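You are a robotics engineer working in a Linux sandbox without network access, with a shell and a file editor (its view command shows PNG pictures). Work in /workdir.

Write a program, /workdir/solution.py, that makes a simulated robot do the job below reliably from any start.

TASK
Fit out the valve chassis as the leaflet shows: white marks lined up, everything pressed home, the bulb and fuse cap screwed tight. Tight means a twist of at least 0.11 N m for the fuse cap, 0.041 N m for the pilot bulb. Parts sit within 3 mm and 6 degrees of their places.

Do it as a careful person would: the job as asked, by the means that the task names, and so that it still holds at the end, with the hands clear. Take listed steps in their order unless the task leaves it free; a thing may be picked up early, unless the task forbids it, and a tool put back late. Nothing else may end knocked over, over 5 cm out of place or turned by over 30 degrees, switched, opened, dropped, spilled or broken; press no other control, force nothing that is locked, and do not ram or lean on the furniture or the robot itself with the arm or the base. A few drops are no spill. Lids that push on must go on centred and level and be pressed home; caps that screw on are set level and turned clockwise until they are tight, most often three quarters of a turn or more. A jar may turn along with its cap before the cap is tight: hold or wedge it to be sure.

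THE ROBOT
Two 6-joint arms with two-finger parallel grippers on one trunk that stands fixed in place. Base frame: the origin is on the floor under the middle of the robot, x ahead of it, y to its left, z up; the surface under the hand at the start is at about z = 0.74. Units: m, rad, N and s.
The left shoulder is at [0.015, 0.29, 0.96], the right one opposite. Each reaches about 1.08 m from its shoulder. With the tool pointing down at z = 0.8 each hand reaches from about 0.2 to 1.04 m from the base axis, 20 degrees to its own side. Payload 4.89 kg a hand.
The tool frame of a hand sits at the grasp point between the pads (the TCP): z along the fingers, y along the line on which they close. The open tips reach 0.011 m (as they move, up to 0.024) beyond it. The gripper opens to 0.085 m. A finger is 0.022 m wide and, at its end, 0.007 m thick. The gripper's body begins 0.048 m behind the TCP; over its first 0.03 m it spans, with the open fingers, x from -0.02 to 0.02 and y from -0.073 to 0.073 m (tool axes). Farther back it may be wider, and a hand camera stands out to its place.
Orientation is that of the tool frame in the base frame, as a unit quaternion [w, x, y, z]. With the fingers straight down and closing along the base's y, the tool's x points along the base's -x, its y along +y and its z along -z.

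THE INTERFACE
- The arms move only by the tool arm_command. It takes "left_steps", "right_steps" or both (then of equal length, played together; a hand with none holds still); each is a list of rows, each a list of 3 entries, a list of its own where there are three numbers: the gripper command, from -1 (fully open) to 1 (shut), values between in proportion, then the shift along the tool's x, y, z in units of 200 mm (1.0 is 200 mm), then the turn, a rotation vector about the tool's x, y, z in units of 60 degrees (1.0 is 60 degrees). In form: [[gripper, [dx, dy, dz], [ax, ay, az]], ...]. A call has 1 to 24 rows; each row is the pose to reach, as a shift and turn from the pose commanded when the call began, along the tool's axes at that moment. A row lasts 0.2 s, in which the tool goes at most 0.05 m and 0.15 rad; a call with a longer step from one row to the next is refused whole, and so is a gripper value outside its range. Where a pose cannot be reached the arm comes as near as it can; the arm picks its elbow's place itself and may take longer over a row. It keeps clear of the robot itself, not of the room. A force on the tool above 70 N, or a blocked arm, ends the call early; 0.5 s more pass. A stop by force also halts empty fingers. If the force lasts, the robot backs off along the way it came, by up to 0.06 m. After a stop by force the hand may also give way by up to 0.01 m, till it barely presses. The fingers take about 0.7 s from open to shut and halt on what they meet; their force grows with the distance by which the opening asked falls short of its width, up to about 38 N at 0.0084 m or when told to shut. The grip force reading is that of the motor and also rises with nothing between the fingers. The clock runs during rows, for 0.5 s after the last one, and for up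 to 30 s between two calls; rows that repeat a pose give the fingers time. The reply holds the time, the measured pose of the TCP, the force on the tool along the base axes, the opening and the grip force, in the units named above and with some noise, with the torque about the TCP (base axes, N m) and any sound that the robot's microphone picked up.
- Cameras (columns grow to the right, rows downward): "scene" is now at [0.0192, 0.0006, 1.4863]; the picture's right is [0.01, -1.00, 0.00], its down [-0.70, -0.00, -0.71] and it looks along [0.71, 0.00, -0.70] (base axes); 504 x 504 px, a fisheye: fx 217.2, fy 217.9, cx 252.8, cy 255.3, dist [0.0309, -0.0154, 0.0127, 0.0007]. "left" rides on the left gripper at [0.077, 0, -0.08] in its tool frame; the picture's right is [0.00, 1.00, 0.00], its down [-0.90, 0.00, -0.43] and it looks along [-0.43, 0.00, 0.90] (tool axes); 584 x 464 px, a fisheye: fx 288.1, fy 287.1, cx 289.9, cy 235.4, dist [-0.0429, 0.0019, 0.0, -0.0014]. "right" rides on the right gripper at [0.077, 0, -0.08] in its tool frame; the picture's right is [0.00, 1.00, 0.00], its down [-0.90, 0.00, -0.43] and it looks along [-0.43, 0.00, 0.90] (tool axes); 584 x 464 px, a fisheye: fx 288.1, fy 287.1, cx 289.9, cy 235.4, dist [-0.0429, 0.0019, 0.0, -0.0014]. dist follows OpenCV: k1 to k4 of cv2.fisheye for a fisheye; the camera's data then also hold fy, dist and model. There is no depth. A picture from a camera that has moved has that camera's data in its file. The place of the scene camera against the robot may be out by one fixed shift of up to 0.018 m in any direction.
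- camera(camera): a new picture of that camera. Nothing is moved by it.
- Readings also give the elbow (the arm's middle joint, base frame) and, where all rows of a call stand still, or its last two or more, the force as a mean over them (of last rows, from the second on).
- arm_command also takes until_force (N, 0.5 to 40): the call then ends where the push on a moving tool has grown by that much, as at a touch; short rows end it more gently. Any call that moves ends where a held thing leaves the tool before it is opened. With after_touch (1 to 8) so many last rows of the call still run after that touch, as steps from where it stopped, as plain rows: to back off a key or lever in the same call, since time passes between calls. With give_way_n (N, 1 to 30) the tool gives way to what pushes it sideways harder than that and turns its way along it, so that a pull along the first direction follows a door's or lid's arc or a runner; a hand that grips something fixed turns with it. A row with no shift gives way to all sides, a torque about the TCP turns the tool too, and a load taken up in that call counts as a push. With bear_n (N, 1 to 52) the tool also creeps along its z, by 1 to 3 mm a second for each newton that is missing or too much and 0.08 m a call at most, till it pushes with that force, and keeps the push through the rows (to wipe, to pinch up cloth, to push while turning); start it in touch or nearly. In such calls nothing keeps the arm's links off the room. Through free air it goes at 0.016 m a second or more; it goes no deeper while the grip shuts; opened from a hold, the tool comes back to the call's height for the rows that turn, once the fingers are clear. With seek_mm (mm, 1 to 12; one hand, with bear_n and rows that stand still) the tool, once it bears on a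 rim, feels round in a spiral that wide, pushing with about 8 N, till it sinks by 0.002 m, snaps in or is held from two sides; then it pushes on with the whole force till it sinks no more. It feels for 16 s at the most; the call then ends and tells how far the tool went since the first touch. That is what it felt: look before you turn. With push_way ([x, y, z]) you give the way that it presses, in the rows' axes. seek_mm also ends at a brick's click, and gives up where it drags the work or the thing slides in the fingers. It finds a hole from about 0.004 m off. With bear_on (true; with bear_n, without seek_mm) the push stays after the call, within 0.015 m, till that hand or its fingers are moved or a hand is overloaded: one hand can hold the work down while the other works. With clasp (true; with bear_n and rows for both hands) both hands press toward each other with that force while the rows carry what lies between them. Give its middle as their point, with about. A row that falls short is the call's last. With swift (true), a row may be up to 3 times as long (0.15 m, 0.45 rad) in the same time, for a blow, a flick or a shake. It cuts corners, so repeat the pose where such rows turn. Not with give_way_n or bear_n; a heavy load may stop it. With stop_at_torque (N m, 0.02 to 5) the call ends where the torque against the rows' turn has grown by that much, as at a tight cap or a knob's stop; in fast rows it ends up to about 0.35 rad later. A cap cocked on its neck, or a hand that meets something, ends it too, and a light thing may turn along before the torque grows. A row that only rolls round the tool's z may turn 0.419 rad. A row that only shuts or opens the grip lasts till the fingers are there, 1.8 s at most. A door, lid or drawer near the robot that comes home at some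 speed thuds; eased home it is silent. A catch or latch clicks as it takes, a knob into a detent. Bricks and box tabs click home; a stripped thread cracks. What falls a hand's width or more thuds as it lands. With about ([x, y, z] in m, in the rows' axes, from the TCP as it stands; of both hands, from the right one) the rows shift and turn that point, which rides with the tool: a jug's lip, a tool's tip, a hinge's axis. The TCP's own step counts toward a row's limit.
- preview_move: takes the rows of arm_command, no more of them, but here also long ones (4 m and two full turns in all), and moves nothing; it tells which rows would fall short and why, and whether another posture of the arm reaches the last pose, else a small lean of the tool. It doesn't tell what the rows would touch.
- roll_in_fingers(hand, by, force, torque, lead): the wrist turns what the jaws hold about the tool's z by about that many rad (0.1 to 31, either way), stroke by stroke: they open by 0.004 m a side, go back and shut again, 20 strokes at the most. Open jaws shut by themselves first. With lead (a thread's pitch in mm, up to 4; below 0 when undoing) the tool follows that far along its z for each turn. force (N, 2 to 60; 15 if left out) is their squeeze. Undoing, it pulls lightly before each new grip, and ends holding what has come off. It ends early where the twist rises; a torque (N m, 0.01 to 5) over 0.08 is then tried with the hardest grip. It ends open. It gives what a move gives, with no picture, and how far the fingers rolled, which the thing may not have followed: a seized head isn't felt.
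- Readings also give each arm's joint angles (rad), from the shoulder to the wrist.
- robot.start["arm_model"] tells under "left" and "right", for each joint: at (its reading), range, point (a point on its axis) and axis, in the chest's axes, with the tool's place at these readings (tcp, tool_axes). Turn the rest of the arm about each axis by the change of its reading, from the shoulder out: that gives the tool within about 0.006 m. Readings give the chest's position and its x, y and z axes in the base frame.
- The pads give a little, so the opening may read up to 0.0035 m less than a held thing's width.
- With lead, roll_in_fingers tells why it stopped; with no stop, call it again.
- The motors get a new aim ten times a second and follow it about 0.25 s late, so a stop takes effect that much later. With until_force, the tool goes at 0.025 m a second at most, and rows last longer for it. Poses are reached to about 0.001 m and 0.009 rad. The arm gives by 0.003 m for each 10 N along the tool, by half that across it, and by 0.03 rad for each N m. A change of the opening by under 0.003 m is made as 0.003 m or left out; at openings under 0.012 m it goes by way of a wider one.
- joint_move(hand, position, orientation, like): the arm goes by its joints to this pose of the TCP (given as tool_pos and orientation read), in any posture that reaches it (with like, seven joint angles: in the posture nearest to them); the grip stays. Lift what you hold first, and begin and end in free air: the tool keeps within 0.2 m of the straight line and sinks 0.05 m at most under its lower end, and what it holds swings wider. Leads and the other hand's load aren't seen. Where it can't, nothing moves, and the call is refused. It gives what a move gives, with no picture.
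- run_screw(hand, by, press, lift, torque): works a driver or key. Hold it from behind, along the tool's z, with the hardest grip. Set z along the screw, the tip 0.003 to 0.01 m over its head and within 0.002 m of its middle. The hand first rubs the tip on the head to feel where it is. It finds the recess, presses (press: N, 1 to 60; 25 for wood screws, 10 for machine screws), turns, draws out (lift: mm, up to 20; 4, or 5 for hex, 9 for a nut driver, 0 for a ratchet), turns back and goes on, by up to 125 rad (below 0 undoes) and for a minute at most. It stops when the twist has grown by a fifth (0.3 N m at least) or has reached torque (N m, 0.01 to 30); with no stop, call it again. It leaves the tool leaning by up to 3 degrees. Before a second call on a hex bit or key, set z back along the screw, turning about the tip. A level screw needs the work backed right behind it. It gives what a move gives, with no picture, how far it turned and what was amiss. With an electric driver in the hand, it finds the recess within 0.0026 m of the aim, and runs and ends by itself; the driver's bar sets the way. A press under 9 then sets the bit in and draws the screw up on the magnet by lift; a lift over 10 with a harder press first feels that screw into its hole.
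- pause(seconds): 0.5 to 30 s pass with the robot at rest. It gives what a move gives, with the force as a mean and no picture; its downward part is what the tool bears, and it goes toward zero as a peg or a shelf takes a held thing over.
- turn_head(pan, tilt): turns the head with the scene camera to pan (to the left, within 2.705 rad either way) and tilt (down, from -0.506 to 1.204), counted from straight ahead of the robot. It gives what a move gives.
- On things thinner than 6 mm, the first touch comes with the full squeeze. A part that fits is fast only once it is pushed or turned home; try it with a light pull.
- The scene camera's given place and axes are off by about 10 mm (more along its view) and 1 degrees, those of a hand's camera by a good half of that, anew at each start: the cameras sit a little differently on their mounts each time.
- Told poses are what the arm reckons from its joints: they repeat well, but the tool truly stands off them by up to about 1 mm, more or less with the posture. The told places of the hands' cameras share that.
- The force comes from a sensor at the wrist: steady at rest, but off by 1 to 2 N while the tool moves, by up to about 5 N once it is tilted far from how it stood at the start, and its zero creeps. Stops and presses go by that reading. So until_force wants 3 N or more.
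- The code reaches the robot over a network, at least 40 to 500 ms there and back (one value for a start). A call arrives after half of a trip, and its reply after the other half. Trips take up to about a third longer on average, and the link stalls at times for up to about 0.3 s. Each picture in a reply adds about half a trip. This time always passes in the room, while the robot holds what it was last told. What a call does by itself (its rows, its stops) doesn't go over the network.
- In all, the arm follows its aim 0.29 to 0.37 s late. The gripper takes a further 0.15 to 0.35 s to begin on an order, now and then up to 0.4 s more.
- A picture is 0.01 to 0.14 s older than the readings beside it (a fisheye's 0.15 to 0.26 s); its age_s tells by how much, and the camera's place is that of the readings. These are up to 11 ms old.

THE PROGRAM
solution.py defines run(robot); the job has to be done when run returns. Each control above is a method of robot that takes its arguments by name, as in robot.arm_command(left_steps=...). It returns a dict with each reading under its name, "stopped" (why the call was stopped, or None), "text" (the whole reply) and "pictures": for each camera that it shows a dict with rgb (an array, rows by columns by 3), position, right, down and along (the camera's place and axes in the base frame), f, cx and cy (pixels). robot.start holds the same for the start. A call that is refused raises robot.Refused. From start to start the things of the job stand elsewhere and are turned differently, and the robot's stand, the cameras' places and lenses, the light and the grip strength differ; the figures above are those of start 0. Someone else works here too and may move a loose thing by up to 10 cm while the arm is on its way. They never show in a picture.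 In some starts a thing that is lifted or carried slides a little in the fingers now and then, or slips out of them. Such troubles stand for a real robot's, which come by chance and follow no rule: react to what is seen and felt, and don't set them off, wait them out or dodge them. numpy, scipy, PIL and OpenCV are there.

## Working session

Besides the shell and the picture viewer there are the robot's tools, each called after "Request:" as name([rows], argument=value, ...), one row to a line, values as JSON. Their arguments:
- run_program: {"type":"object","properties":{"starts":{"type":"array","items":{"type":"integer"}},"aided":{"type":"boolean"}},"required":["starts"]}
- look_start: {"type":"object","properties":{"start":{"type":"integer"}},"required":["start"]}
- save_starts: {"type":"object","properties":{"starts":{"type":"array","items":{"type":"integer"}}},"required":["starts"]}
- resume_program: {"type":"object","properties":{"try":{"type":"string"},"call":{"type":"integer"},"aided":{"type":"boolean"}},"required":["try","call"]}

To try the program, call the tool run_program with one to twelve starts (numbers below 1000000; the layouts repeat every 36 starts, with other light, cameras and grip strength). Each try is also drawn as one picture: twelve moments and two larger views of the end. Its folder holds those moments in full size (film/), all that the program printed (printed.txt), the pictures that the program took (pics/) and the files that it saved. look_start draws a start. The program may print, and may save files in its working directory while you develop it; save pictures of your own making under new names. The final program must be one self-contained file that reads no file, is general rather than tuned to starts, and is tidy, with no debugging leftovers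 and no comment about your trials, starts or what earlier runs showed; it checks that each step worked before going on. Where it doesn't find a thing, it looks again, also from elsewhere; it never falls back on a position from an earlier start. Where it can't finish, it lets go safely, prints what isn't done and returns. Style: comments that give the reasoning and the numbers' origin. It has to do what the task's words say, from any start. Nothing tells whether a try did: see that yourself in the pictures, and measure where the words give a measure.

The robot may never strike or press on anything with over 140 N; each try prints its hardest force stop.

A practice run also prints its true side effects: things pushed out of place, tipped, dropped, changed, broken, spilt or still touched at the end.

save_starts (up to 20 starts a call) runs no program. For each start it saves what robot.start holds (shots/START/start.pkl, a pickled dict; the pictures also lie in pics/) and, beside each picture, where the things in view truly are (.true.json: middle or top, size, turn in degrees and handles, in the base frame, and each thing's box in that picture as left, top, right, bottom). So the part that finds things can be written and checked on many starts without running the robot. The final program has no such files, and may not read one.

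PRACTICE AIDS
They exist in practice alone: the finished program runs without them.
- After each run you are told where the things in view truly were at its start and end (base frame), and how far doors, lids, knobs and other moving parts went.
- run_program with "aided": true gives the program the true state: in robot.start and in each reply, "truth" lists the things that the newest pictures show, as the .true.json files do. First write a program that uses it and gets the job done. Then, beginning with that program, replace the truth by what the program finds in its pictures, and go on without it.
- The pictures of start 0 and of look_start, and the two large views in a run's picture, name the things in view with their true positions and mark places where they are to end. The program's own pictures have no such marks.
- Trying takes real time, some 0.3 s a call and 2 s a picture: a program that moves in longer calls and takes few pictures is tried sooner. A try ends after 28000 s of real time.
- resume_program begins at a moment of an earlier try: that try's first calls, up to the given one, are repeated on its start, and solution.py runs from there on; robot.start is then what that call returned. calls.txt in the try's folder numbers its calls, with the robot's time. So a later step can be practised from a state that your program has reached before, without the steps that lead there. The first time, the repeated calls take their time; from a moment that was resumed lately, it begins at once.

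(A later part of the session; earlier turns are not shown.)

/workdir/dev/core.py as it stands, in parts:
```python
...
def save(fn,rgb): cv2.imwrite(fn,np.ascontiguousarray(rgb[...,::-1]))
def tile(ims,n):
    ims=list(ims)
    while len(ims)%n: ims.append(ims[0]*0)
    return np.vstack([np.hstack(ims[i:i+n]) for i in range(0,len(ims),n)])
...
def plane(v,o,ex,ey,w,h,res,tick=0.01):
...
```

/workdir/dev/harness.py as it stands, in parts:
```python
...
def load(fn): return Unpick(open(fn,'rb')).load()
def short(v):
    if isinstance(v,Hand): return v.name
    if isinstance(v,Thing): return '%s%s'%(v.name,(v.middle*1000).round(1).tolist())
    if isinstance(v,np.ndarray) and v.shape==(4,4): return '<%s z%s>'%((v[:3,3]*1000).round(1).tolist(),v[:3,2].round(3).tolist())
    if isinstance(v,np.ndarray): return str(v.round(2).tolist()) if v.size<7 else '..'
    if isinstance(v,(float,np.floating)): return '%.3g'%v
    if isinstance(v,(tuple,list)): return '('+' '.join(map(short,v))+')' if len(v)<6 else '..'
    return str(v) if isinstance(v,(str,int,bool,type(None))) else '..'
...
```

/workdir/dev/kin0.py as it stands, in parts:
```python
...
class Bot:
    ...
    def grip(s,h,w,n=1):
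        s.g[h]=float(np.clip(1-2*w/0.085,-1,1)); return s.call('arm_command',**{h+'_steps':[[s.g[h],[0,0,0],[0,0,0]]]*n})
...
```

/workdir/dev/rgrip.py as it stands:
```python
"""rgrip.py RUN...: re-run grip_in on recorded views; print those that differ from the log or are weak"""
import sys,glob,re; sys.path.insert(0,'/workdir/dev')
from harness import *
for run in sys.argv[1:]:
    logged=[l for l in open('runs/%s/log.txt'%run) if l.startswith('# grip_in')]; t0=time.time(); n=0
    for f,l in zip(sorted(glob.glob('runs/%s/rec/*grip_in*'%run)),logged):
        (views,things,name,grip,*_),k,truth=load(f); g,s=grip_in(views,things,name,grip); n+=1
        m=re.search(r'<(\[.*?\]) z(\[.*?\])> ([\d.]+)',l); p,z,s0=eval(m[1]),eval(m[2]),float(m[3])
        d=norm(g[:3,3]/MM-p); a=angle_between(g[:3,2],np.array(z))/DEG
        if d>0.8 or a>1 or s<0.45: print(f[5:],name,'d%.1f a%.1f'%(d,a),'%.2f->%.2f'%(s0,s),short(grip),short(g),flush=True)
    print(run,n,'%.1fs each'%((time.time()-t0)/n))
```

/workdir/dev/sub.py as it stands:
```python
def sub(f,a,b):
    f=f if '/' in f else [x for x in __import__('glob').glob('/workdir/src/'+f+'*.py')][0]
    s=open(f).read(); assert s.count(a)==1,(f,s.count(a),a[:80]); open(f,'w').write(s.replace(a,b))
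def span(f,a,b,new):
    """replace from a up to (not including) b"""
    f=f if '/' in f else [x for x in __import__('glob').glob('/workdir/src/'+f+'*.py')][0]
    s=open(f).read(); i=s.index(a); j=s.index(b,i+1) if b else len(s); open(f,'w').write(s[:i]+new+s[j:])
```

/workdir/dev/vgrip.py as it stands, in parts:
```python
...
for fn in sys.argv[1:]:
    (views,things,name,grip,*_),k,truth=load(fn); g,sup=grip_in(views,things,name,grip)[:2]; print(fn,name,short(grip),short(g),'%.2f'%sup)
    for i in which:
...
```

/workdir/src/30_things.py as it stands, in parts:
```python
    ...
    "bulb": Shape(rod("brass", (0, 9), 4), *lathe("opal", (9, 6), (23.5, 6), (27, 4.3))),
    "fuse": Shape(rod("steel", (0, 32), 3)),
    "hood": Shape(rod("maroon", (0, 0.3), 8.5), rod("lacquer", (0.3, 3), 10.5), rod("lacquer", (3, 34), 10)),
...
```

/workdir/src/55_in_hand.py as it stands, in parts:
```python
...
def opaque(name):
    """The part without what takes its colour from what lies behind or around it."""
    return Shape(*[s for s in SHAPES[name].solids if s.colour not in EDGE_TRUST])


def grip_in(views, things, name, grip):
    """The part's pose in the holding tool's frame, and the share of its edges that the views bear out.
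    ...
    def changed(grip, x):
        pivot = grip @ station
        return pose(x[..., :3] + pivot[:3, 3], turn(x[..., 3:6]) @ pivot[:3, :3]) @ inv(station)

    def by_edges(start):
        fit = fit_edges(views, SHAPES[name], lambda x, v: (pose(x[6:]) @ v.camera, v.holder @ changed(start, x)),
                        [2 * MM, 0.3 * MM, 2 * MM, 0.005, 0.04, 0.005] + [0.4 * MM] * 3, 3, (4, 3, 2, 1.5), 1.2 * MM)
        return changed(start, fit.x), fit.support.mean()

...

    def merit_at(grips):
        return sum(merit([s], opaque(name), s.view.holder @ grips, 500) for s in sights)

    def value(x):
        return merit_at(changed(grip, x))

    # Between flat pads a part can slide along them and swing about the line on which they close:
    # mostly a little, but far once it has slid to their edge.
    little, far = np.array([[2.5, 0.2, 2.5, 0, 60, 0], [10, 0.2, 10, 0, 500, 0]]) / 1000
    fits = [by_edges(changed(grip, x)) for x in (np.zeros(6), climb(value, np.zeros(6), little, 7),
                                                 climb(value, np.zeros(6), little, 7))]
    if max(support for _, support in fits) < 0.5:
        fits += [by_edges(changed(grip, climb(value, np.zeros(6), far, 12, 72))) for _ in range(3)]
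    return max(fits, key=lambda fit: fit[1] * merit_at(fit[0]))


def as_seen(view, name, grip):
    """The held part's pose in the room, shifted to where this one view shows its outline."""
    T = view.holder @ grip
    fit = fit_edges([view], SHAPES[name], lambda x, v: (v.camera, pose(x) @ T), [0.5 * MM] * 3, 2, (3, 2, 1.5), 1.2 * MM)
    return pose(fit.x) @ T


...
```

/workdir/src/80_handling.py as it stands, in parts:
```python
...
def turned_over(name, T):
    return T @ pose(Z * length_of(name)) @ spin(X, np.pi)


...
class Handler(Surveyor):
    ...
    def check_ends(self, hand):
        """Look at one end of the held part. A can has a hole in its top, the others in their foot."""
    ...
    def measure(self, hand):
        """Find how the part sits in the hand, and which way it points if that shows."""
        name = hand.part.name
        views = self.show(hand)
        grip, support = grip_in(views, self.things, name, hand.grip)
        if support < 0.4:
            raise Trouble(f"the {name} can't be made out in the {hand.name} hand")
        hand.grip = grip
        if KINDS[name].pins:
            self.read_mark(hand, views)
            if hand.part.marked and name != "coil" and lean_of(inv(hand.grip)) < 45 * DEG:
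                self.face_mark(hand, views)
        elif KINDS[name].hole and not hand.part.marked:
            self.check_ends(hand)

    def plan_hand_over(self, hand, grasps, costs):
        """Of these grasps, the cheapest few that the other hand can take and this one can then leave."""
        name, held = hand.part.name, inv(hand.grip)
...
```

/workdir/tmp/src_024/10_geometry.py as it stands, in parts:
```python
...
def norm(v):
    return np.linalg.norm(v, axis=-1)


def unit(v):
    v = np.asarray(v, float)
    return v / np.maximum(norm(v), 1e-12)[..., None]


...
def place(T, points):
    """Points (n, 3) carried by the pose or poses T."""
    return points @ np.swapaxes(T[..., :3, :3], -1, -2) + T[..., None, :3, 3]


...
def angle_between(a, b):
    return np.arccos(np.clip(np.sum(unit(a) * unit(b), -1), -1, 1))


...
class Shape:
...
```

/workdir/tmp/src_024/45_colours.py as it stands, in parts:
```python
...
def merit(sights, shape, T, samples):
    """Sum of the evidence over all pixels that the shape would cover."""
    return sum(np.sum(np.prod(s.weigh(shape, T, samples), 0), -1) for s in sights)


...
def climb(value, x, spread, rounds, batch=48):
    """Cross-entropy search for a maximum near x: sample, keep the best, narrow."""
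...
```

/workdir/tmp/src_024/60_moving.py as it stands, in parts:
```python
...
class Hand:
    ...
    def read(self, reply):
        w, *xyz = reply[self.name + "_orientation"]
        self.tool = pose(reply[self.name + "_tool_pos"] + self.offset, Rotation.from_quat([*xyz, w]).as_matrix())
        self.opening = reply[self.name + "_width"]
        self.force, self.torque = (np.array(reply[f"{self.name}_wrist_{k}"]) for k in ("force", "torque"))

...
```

```bash
cd /workdir; export OMP_NUM_THREADS=1 OPENBLAS_NUM_THREADS=1; python3 - <<'E'
import sys; sys.path.insert(0,'dev')
from sub import *
span('55','''    def merit_at(grips):''','''

def as_seen''','''    def value(x):
        return sum(merit([s], opaque(name), s.view.holder @ changed(grip, x), 500) for s in sights)

    # Between flat pads a part can slide along them and swing about the line on which they close:
    # mostly a little, but far once it has slid to their edge.
    little, far = np.array([[2.5, 0.2, 2.5, 0, 60, 0], [10, 0.2, 10, 0, 500, 0]]) / 1000
    fits = [by_edges(grip)] + [by_edges(changed(grip, climb(value, np.zeros(6), little, 7))) for _ in range(2)]
    if max(support for _, support in fits) < 0.5:
        fits += [by_edges(changed(grip, climb(value, np.zeros(6), far, 12, 72))) for _ in range(3)]
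    return max(fits, key=lambda fit: fit[1])
''')
E
python3 dev/rgrip.py 024_start5 024_start6 024_start10 024_start2 > tmp/r1.txt 2>&1 & python3 dev/rgrip.py 024_start7 024_start1 023_start11 023_start14; wait; cat tmp/r1.txt; grep -o "w[0-9.]* g[0-9]*" runs/024_start5/log.txt | grep -o "g[0-9]*" | sort | uniq -c | sort -k1nr | head -5; cat dev/vmark.py
```

```text
024_start7/rec/0180_grip_in.pkl output valve d0.9 a0.3 0.63->0.52 <[-47.5, 0.0, 12.9] z[1.0, 0.0, -0.001]> <[-45.3, -0.1, 15.0] z[1.0, -0.0, -0.0]>
024_start7/rec/0570_grip_in.pkl coil d0.4 a0.5 0.44->0.43 <[-36.5, 0.0, 13.5] z[1.0, 0.0, -0.003]> <[-36.5, 0.2, 13.2] z[1.0, -0.0, 0.006]>
024_start7/rec/0931_grip_in.pkl hood d1.0 a0.7 0.69->0.68 <[0.0, 0.0, 11.8] z[-0.001, 0.0, 1.0]> <[-0.7, -0.3, 10.8] z[0.008, 0.0, 1.0]>
024_start7/rec/0946_grip_in.pkl hood d0.0 a0.1 0.39->0.40 <[0.5, 0.0, 46.1] z[-0.002, 0.0, -1.0]> <[0.6, -0.1, 45.3] z[-0.009, 0.002, -1.0]>
024_start7 35 0.8s each
024_start1/rec/0067_grip_in.pkl rectifier d0.7 a1.9 0.51->0.52 <[37.0, 0.0, 14.0] z[-1.0, 0.0, -0.003]> <[30.9, 0.2, 12.4] z[-0.998, 0.001, 0.056]>
024_start1/rec/0112_grip_in.pkl rectifier d0.0 a0.0 0.41->0.41 <[10.4, 0.0, 81.2] z[-0.168, 0.0, -0.986]> <[8.9, 1.9, 80.5] z[-0.168, -0.017, -0.986]>
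024_start1/rec/0306_grip_in.pkl output valve d1.2 a3.8 0.46->0.40 <[45.0, 0.0, 1.9] z[-0.966, 0.0, 0.257]> <[41.5, -0.1, 7.3] z[-0.986, -0.0, 0.166]>
024_start1/rec/0916_grip_in.pkl bulb d0.9 a0.9 0.58->0.56 <[-0.4, 0.0, 40.7] z[0.006, 0.0, -1.0]> <[0.5, -0.0, 38.7] z[-0.038, 0.0, -0.999]>
024_start1 38 0.9s each
023_start11/rec/0750_grip_in.pkl bulb d1.1 a0.1 0.63->0.67 <[-4.8, 0.0, 22.5] z[-1.0, 0.0, -0.002]> <[-3.8, 0.1, 25.3] z[-0.991, -0.001, -0.131]>
023_start11/rec/0787_grip_in.pkl bulb d0.9 a0.3 0.53->0.55 <[0.6, 0.0, 40.8] z[0.001, 0.0, -1.0]> <[-0.4, -0.1, 40.0] z[0.018, 0.001, -1.0]>
023_start11 43 0.7s each
023_start14/rec/0447_grip_in.pkl coil d1.6 a0.4 0.49->0.52 <[-37.1, 0.0, 13.6] z[1.0, 0.0, -0.003]> <[-37.7, 0.1, 10.5] z[0.998, 0.003, 0.063]>
023_start14/rec/0805_grip_in.pkl bulb d0.8 a1.9 0.55->0.55 <[0.4, 0.0, 39.9] z[0.002, 0.0, -1.0]> <[-0.1, -0.1, 38.2] z[0.004, 0.001, -1.0]>
023_start14/rec/0865_grip_in.pkl fuse d6.2 a0.0 0.78->0.83 <[4.6, 0.0, 47.4] z[-0.172, 0.0, -0.985]> <[3.7, -0.2, 40.3] z[-0.176, 0.001, -0.984]>
023_start14 38 0.7s each
024_start5/rec/0067_grip_in.pkl rectifier d10.8 a33.1 0.26->0.26 <[-37.5, 0.0, 13.1] z[1.0, 0.0, 0.001]> <[-20.4, 0.3, 31.4] z[0.739, -0.001, -0.674]>
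024_start5/rec/0075_grip_in.pkl rectifier d9.6 a33.4 0.26->0.28 <[-37.5, 0.0, 13.1] z[1.0, 0.0, 0.001]> <[-20.8, 0.0, 31.5] z[0.768, -0.002, -0.64]>
024_start5/rec/0083_grip_in.pkl rectifier d10.9 a33.4 0.25->0.47 <[-37.5, 0.0, 13.1] z[1.0, 0.0, 0.001]> <[-22.3, 0.2, 14.7] z[0.885, -0.002, 0.465]>
024_start5/rec/0091_grip_in.pkl rectifier d1.6 a7.1 0.31->0.34 <[-37.5, 0.0, 13.1] z[1.0, 0.0, 0.001]> <[-23.9, 0.1, 20.4] z[0.977, 0.0, 0.214]>
024_start5/rec/0099_grip_in.pkl rectifier d7.5 a23.1 0.25->0.56 <[-37.5, 0.0, 13.1] z[1.0, 0.0, 0.001]> <[-22.6, -0.2, 17.6] z[0.952, -0.0, 0.307]>
024_start5/rec/0107_grip_in.pkl rectifier d2.9 a7.6 0.33->0.55 <[-37.5, 0.0, 13.1] z[1.0, 0.0, 0.001]> <[-23.1, 0.1, 17.6] z[0.955, 0.001, 0.298]>
024_start5/rec/0115_grip_in.pkl rectifier d7.9 a22.6 0.26->0.59 <[-37.5, 0.0, 13.1] z[1.0, 0.0, 0.001]> <[-23.0, 0.1, 17.6] z[0.957, -0.003, 0.291]>
024_start5/rec/0123_grip_in.pkl rectifier d1.3 a4.0 0.45->0.51 <[-37.5, 0.0, 13.1] z[1.0, 0.0, 0.001]> <[-23.1, 0.3, 18.5] z[0.961, 0.002, 0.276]>
024_start5 20 1.1s each
024_start6/rec/0567_grip_in.pkl coil d0.1 a0.0 0.44->0.45 <[22.3, 0.0, -8.9] z[-0.706, 0.0, 0.708]> <[22.6, -0.1, -9.5] z[-0.706, 0.003, 0.708]>
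024_start6 27 0.8s each
024_start10/rec/0765_grip_in.pkl bulb d0.9 a0.1 0.56->0.59 <[0.2, 0.0, 44.1] z[-0.0, 0.0, -1.0]> <[-0.1, 0.1, 43.3] z[0.003, -0.001, -1.0]>
024_start10/rec/0825_grip_in.pkl fuse d0.1 a1.1 0.66->0.68 <[-0.0, 0.0, 49.5] z[0.0, 0.0, -1.0]> <[-0.5, 0.0, 42.2] z[0.005, -0.0, -1.0]>
024_start10/rec/0851_grip_in.pkl fuse d3.5 a9.3 0.44->0.69 <[3.5, -0.1, 9.0] z[-0.266, 0.001, 0.964]> <[1.2, -0.0, 8.9] z[0.059, 0.002, 0.998]>
024_start10/rec/0878_grip_in.pkl fuse d1.1 a2.6 0.63->0.65 <[-2.0, 0.0, 15.5] z[0.256, 0.0, 0.967]> <[-4.7, 0.1, 8.4] z[0.322, -0.001, 0.947]>
024_start10 40 0.7s each
024_start2/rec/0798_grip_in.pkl bulb d0.4 a1.0 0.75->0.73 <[-7.0, -0.1, 21.1] z[1.0, 0.0, -0.008]> <[-7.0, 0.2, 20.9] z[1.0, 0.001, -0.013]>
024_start2/rec/0814_grip_in.pkl bulb d1.2 a2.9 0.55->0.76 <[-7.0, 0.0, 20.2] z[1.0, 0.0, -0.007]> <[-7.0, 0.1, 19.5] z[1.0, 0.001, 0.007]>
024_start2/rec/0869_grip_in.pkl bulb d0.6 a1.4 0.75->0.66 <[-7.4, 0.2, 19.7] z[1.0, -0.001, -0.007]> <[-7.2, 0.3, 19.5] z[1.0, -0.001, -0.006]>
024_start2 33 0.7s each
    234 g0
    231 g46
     64 g34
     27 g45
     26 g35
import sys,glob; sys.path.insert(0,'/workdir/dev')
from harness import *
rows=[]
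for fn in sys.argv[1:]:
    (views,things,name,grip,spread),k,truth=load(fn); t=time.time(); g,sup=grip_in(views,things,name,grip,spread); t=time.time()-t
    if not KINDS[name].pins: continue
    sc=mark_scores(views,name,g); a=mark_in(views,name,g)
    inner = np.mean([np.roll(sc, k) for k in range(-3, 4)], 0); sides = np.maximum(*[np.mean([np.roll(sc, s * k) for k in range(11, 15)], 0) for s in (-1, 1)]); st=np.nan_to_num(inner-sides,nan=-1); p=st.argmax(); s2=np.where(np.abs(wrap((np.arange(360)-p)*DEG))>20*DEG,st,-1).max()
    print(fn[5:-12],name,short(g),'%.2f'%sup,a and '%.1f'%np.degrees(a),'best %.2f next %.2f cover %d t%.1f'%(st[p],s2,(st>-1).sum(),t))
    rows.append(np.repeat(np.where(np.isnan(sc)[:,None],[0,0,120],(np.clip(np.nan_to_num(sc)+.3,0,1.5)*170)[:,None])[None],12,0).astype(np.uint8)); rows.append(rows[-1][:2]*0+255)
save('tmp/a.png',cv2.resize(np.vstack(rows),None,fx=2,fy=1))
```

```bash
cd /workdir; export OMP_NUM_THREADS=1 OPENBLAS_NUM_THREADS=1; python3 dev/vlog.py 023_start{3,9,11,13,14,18} 024_start{1,7,10} | grep "^fuse N" | cut -c1-200; cat > tmp/dbg.py <<'E'
import sys,glob; sys.path.insert(0,'/workdir/dev')
from harness import *
ims=[]
def flat(v,T):
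    e=(inv(T)@v.camera)[:3,3]; side=unit(np.cross(Z,e)); print('view angle',np.degrees(angle_between(e-Z*.02,Z)).round(),norm(e).round(3))
    im=plane(v,place(T,Z[None]*0.016)[0],T[:3,:3]@side,-T[:3,2],160,440,0.0001,0.005)
    for z,r in ((0,3),(32,3)):
        for s in(-1,1): cv2.circle(im,(int(80+s*r*10),int(220-(z-16)*10)),2,(255,0,0),-1)
    return im
for f in ('runs/024_start10/rec/0825_grip_in.pkl','runs/024_start7/rec/0898_grip_in.pkl','runs/024_start10/rec/0851_grip_in.pkl','runs/024_start10/rec/0878_grip_in.pkl'):
    (views,things,name,grip,spread),k,truth=load(f)
    for i in (0,1): ims.append(flat(views[i],views[i].holder@grip))
save('tmp/a.png',tile(ims,8))
E
python3 tmp/dbg.py
```

```text
fuse N820 L g.64 >R g.66 >L g.73 c.70 39.2 39.2 x-0.9 
fuse N842 R g.58 c.58 60.4 60.3 61.2 61.1 59.9 60.0 59.5 61.5 61.1 61.1 59.5 59.1 40.3 40.3 x-1.1 
fuse N829 L g.67 >R g.71 >L g.72 c.76 58.5 g.64 c.80 39.4 39.4 x-1.1 
fuse N851 R g.78 c.78 59.8 60.1 40.6 40.6 x-0.5 
fuse N847 L g.77 c.83 40.4 40.4 x-0.3 
fuse N906 L g.83 >R g.78 >L g.72 c.81 39.7 39.7 x-0.4 
fuse N957 R g.79 c.63 40.3 40.3 40.3 x0.4 
fuse N881 R g.81 c.60 39.9 39.9 39.9 x0.4 
fuse N807 R g.66 >L g.78 !the right hand met somethi! g.44 >R g.59 >L g.63 >R g.52 c.73 39.9 39.9 39.9 x0.1 
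view angle 104.0 0.098
view angle 104.0 0.098
view angle 105.0 0.099
view angle 105.0 0.099
view angle 73.0 0.111
view angle 89.0 0.107
view angle 75.0 0.107
view angle 61.0 0.109
```

View /workdir/tmp/a.png

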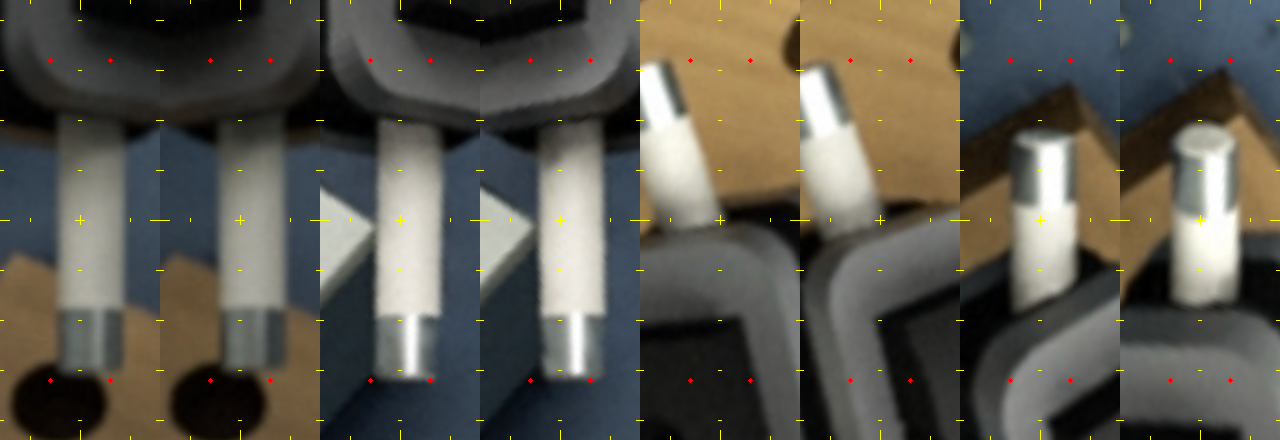

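```bash
cd /workdir; export OMP_NUM_THREADS=1 OPENBLAS_NUM_THREADS=1; python3 - <<'E'
import sys; sys.path.insert(0,'dev')
from sub import *
sub('30','''Shape(rod("steel", (0, 32), 3)),''','''Shape(rod("silver", (0, 6.5), 3.1), rod("steel", (6.5, 25.5), 3.1), rod("silver", (25.5, 32), 3.1)),''')
sub('80','''        elif KINDS[name].hole and not hand.part.marked:
            self.check_ends(hand)
''','''        elif KINDS[name].hole and not hand.part.marked:
            self.check_ends(hand)
        elif name == "fuse" and grip[2, 2] > 0:
            hand.grip = turned_over(name, grip)  # its ends are alike, so the one nearer the hand is its top
''')
s=open('dev/vmark.py').read().replace('(views,things,name,grip,spread)','(views,things,name,grip,*_)').replace('name,grip,spread)','name,grip)'); open('dev/vmark.py','w').write(s)
E
cat > tmp/dbg.py <<'E'
import sys,glob; sys.path.insert(0,'/workdir/dev')
from harness import *
for f in sorted(glob.glob('runs/02[34]*/rec/*grip_in*')):
    if not 740<int(os.path.basename(f)[:4])<1000: continue
    (views,things,name,grip,*_),k,truth=load(f)
    if name=='fuse': print(f[5:22],f[-16:-12],short(grip),*[short(grip_in(views,things,name,grip)) for _ in range(1)])
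E
python3 tmp/dbg.py; awk '/FIT capacitor/{f=1} /FIT output/{f=0} f' runs/024_start5/log.txt | grep -v "^[0-9]* camera" | tail -32 | cut -c1-200;  python3 dev/vmark.py runs/024_start5/rec/0{188,202}_grip_in.pkl
```

```text
023_start11/rec/0 0846 <[-0.5, 0.0, 49.0] z[0.0, 0.0, -1.0]> (<[-0.1, 0.4, 49.9] z[-0.011, -0.002, -1.0]> 0.688)
023_start11/rec/0 0859 <[1.9, 0.0, 15.4] z[-0.257, 0.0, 0.966]> (<[4.2, -0.2, 9.3] z[-0.286, 0.002, 0.958]> 0.676)
023_start11/rec/0 0874 <[-0.5, 0.0, 49.3] z[-0.002, 0.0, -1.0]> (<[-0.5, -0.2, 49.4] z[-0.007, 0.002, -1.0]> 0.679)
023_start11/rec/0 0889 <[-0.5, -0.2, 49.1] z[-0.004, 0.002, -1.0]> (<[-0.6, -0.1, 49.3] z[0.0, 0.001, -1.0]> 0.687)
023_start13/rec/0 0868 <[-0.4, 0.0, 49.2] z[0.002, 0.0, -1.0]> (<[-0.4, 0.4, 48.6] z[0.003, -0.003, -1.0]> 0.776)
023_start14/rec/0 0865 <[4.6, 0.0, 47.4] z[-0.172, 0.0, -0.985]> (<[4.8, -0.1, 46.6] z[-0.169, -0.0, -0.986]> 0.754)
023_start18/rec/0 0924 <[4.8, 0.0, 47.5] z[-0.178, 0.0, -0.984]> (<[4.8, 0.2, 48.1] z[-0.179, -0.001, -0.984]> 0.727)
023_start18/rec/0 0938 <[-1.5, 0.0, 16.0] z[0.259, 0.0, 0.966]> (<[-3.4, -0.0, 10.7] z[0.239, 0.0, 0.971]> 0.791)
023_start18/rec/0 0951 <[0.1, 0.0, 49.3] z[0.001, 0.0, -1.0]> (<[0.2, 0.0, 50.0] z[0.001, -0.0, -1.0]> 0.714)
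023_start3/rec/08 0838 <[-0.5, 0.0, 49.7] z[-0.002, 0.0, -1.0]> (<[-0.2, -0.1, 50.7] z[-0.006, -0.0, -1.0]> 0.623)
023_start3/rec/08 0854 <[1.7, 0.0, 15.2] z[-0.258, 0.0, 0.966]> (<[3.2, -0.0, 9.9] z[-0.238, 0.0, 0.971]> 0.683)
023_start3/rec/08 0869 <[0.0, 0.0, 49.9] z[0.002, 0.0, -1.0]> (<[-0.0, 0.1, 50.6] z[-0.004, -0.001, -1.0]> 0.822)
023_start9/rec/08 0859 <[-0.9, 0.0, 49.2] z[-0.001, 0.0, -1.0]> (<[-0.8, 0.2, 49.3] z[-0.013, -0.001, -1.0]> 0.685)
024_start1/rec/09 0974 <[0.3, 0.0, 49.1] z[-0.003, 0.0, -1.0]> (<[0.5, 0.0, 49.1] z[-0.003, -0.0, -1.0]> 0.709)
024_start10/rec/0 0825 <[-0.0, 0.0, 49.5] z[0.0, 0.0, -1.0]> (<[-0.7, 0.1, 48.8] z[0.014, -0.001, -1.0]> 0.735)
024_start10/rec/0 0839 <[1.3, 0.0, 15.9] z[-0.256, 0.0, 0.967]> (<[3.4, 0.0, 9.4] z[-0.264, -0.001, 0.964]> 0.584)
024_start10/rec/0 0851 <[3.5, -0.1, 9.0] z[-0.266, 0.001, 0.964]> (<[3.8, -0.0, 8.9] z[-0.052, 0.002, 0.999]> 0.508)
024_start10/rec/0 0865 <[-0.1, 0.0, 49.6] z[-0.003, 0.0, -1.0]> (<[-0.4, -0.7, 49.5] z[-0.006, 0.005, -1.0]> 0.568)
024_start10/rec/0 0878 <[-2.0, 0.0, 15.5] z[0.256, 0.0, 0.967]> (<[-3.5, 0.0, 8.0] z[0.271, 0.002, 0.963]> 0.588)
024_start10/rec/0 0891 <[0.3, 0.0, 49.3] z[-0.001, 0.0, -1.0]> (<[0.1, 0.3, 49.2] z[-0.019, -0.002, -1.0]> 0.496)
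024_start7/rec/08 0898 <[-0.2, 0.0, 49.9] z[0.001, 0.0, -1.0]> (<[-0.2, 0.2, 49.6] z[-0.005, -0.002, -1.0]> 0.709)
203 t353.8 24   l p[481.6, 499.9, 1020.8] F[-0.6, -0.5, 0.3] M[0.07, -0.07, 0.0] w85.2 g0 r p[798.3, 28.6, 917.4] F[-0.2, -0.2, -0.3] M[0.03, -0.01, 0.01] w31.6 g45
204 t354.9 2   l p[482.1, 500.0, 1020.7] F[-0.3, -0.1, -0.2] M[0.03, -0.04, -0.01] w85.2 g0 r p[798.4, 28.9, 916.6] F[-0.2, 0.4, -0.9] M[-0.06, 0.0, 0.0] w31.6 g46
# fitted_upright chassis[733.2, 30.1, 787.2] -> (<[733.1, 30.2, 739.8] z[0.0, 0.0, 1.0]> 0.851) cpu 0.1
206 t357.3 5 {'until_force': 6}  r p[798.6, 28.6, 889.6] F[-0.4, 0.1, -1.1] M[-0.03, -0.04, 0.02] w31.6 g46
207 t358.6 3   r p[798.4, 29.4, 888.5] F[-0.2, -0.2, -0.6] M[0.0, -0.02, -0.01] w31.6 g46
# bring_over right -> <[798.9, 29.6, 871.7] z[0.005, 0.005, -1.0]> cpu 0.4
208 t359.8 2   r p[799.3, 29.6, 887.9] F[0.1, -0.3, -0.9] M[0.02, 0.01, -0.01] w31.6 g46
209 t364.0 21 {'until_force': 10}  r p[799.5, 29.8, 877.7] F[-0.2, -0.1, 0.5] M[-0.04, 0.0, 0.0] w31.6 g46 STOP stopped in row 18 (right hand): the force on the tool changed by as much as was asked; t
# foot 46.9
# foot 46.9
# enter right -> None cpu 0.0
# foot 46.9
210 t365.1 2   r p[799.5, 29.8, 877.7] F[0.0, 0.1, 2.5] M[-0.06, 0.01, 0.0] w31.6 g46
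211 t366.3 2   r p[799.5, 29.8, 877.7] F[-0.5, -0.5, 6.1] M[0.0, 0.05, 0.0] w31.6 g46
212 t367.4 2   r p[799.1, 29.7, 877.7] F[1.3, 0.0, 8.2] M[0.0, -0.05, -0.01] w31.6 g46
213 t368.5 2   r p[799.4, 29.8, 877.5] F[-0.2, -0.3, 11.0] M[-0.08, 0.11, 0.0] w31.6 g46
214 t369.6 2   r p[799.5, 29.9, 877.2] F[-1.0, -0.3, 12.8] M[-0.12, 0.11, 0.0] w31.6 g46
215 t370.7 2   r p[799.5, 29.8, 876.9] F[-1.1, -0.6, 14.6] M[-0.09, 0.19, 0.01] w31.6 g46
216 t371.8 2   r p[799.4, 29.8, 876.4] F[-1.6, -0.7, 16.4] M[-0.11, 0.09, 0.01] w31.6 g46
217 t372.9 2   r p[799.3, 30.0, 876.0] F[0.1, -0.5, 19.1] M[-0.08, 0.07, 0.01] w31.6 g46
218 t374.0 2   r p[799.7, 30.3, 875.8] F[-1.7, -0.6, 21.5] M[-0.06, 0.09, 0.01] w31.6 g46
219 t375.1 2   r p[799.3, 30.3, 872.0] F[0.3, -0.8, 16.7] M[-0.02, 0.09, -0.01] w31.6 g46 ['heard: snap']
220 t376.2 2   r p[799.2, 30.3, 872.0] F[0.1, 0.1, 0.7] M[-0.04, 0.01, 0.0] w31.6 g46
# push right -> None cpu 0.0
221 t377.6 1   r p[799.2, 30.3, 871.9] F[0.4, 0.1, -0.1] M[-0.02, 0.08, 0.0] w41.1 g0
222 t378.7 2   r p[798.3, 30.3, 907.8] F[0.5, -0.4, -0.7] M[0.05, 0.09, 0.01] w41.1 g0
# put_in right -> None cpu 0.4
223 t380.5 1   r p[798.3, 30.2, 907.8] F[0.5, 0.0, -0.5] M[-0.01, 0.08, 0.0] w0.0 g25
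224 t381.8 3   l p[479.7, 499.6, 1020.6] F[-0.1, -0.3, -0.4] M[0.06, -0.03, 0.0] w85.2 g0 r p[798.4, 30.4, 911.3] F[0.5, -0.1, -0.6] M[0.0, 0.08, 0.01] w0.0 g25
225 t385.9 19 {'until_force': 4}  r p[798.5, 30.3, 889.2] F[0.3, -0.5, 0.8] M[0.03, 0.07, 0.0] w0.0 g25 STOP stopped in row 17 (right hand): the force on the tool changed by as much as was asked; the 
226 t387.0 2   r p[798.7, 30.2, 911.5] F[0.4, 0.1, -0.4] M[-0.02, 0.06, 0.0] w0.0 g25
# press_top capacitor[799.2, 30.1, 823.0] -> 0.593 cpu 0.1Traceback (most recent call last):
  File "/workdir/dev/vmark.py", line 5, in <module>
    (views,things,name,grip,*_),k,truth=load(fn); t=time.time(); g,sup=grip_in(views,things,name,grip,*_); t=time.time()-t
                                                                       ~~~~~~~^^^^^^^^^^^^^^^^^^^^^^^^^^^
TypeError: grip_in() takes 4 positional arguments but 5 were given
```

```bash
cd /workdir && ls && wc -l src/*
```

```text
__pycache__
dev
lib.py
pics
runs
shots
solution.py
src
start0
tmp
    10 src/00_head.py
   287 src/10_geometry.py
    90 src/20_robot_model.py
   125 src/30_things.py
   124 src/40_views.py
   165 src/45_colours.py
   337 src/50_finding.py
    98 src/55_in_hand.py
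   267 src/60_moving.py
   110 src/70_grasps.py
   199 src/75_surveying.py
   417 src/80_handling.py
   213 src/90_fitting.py
    97 src/95_job.py
  2539 total
```

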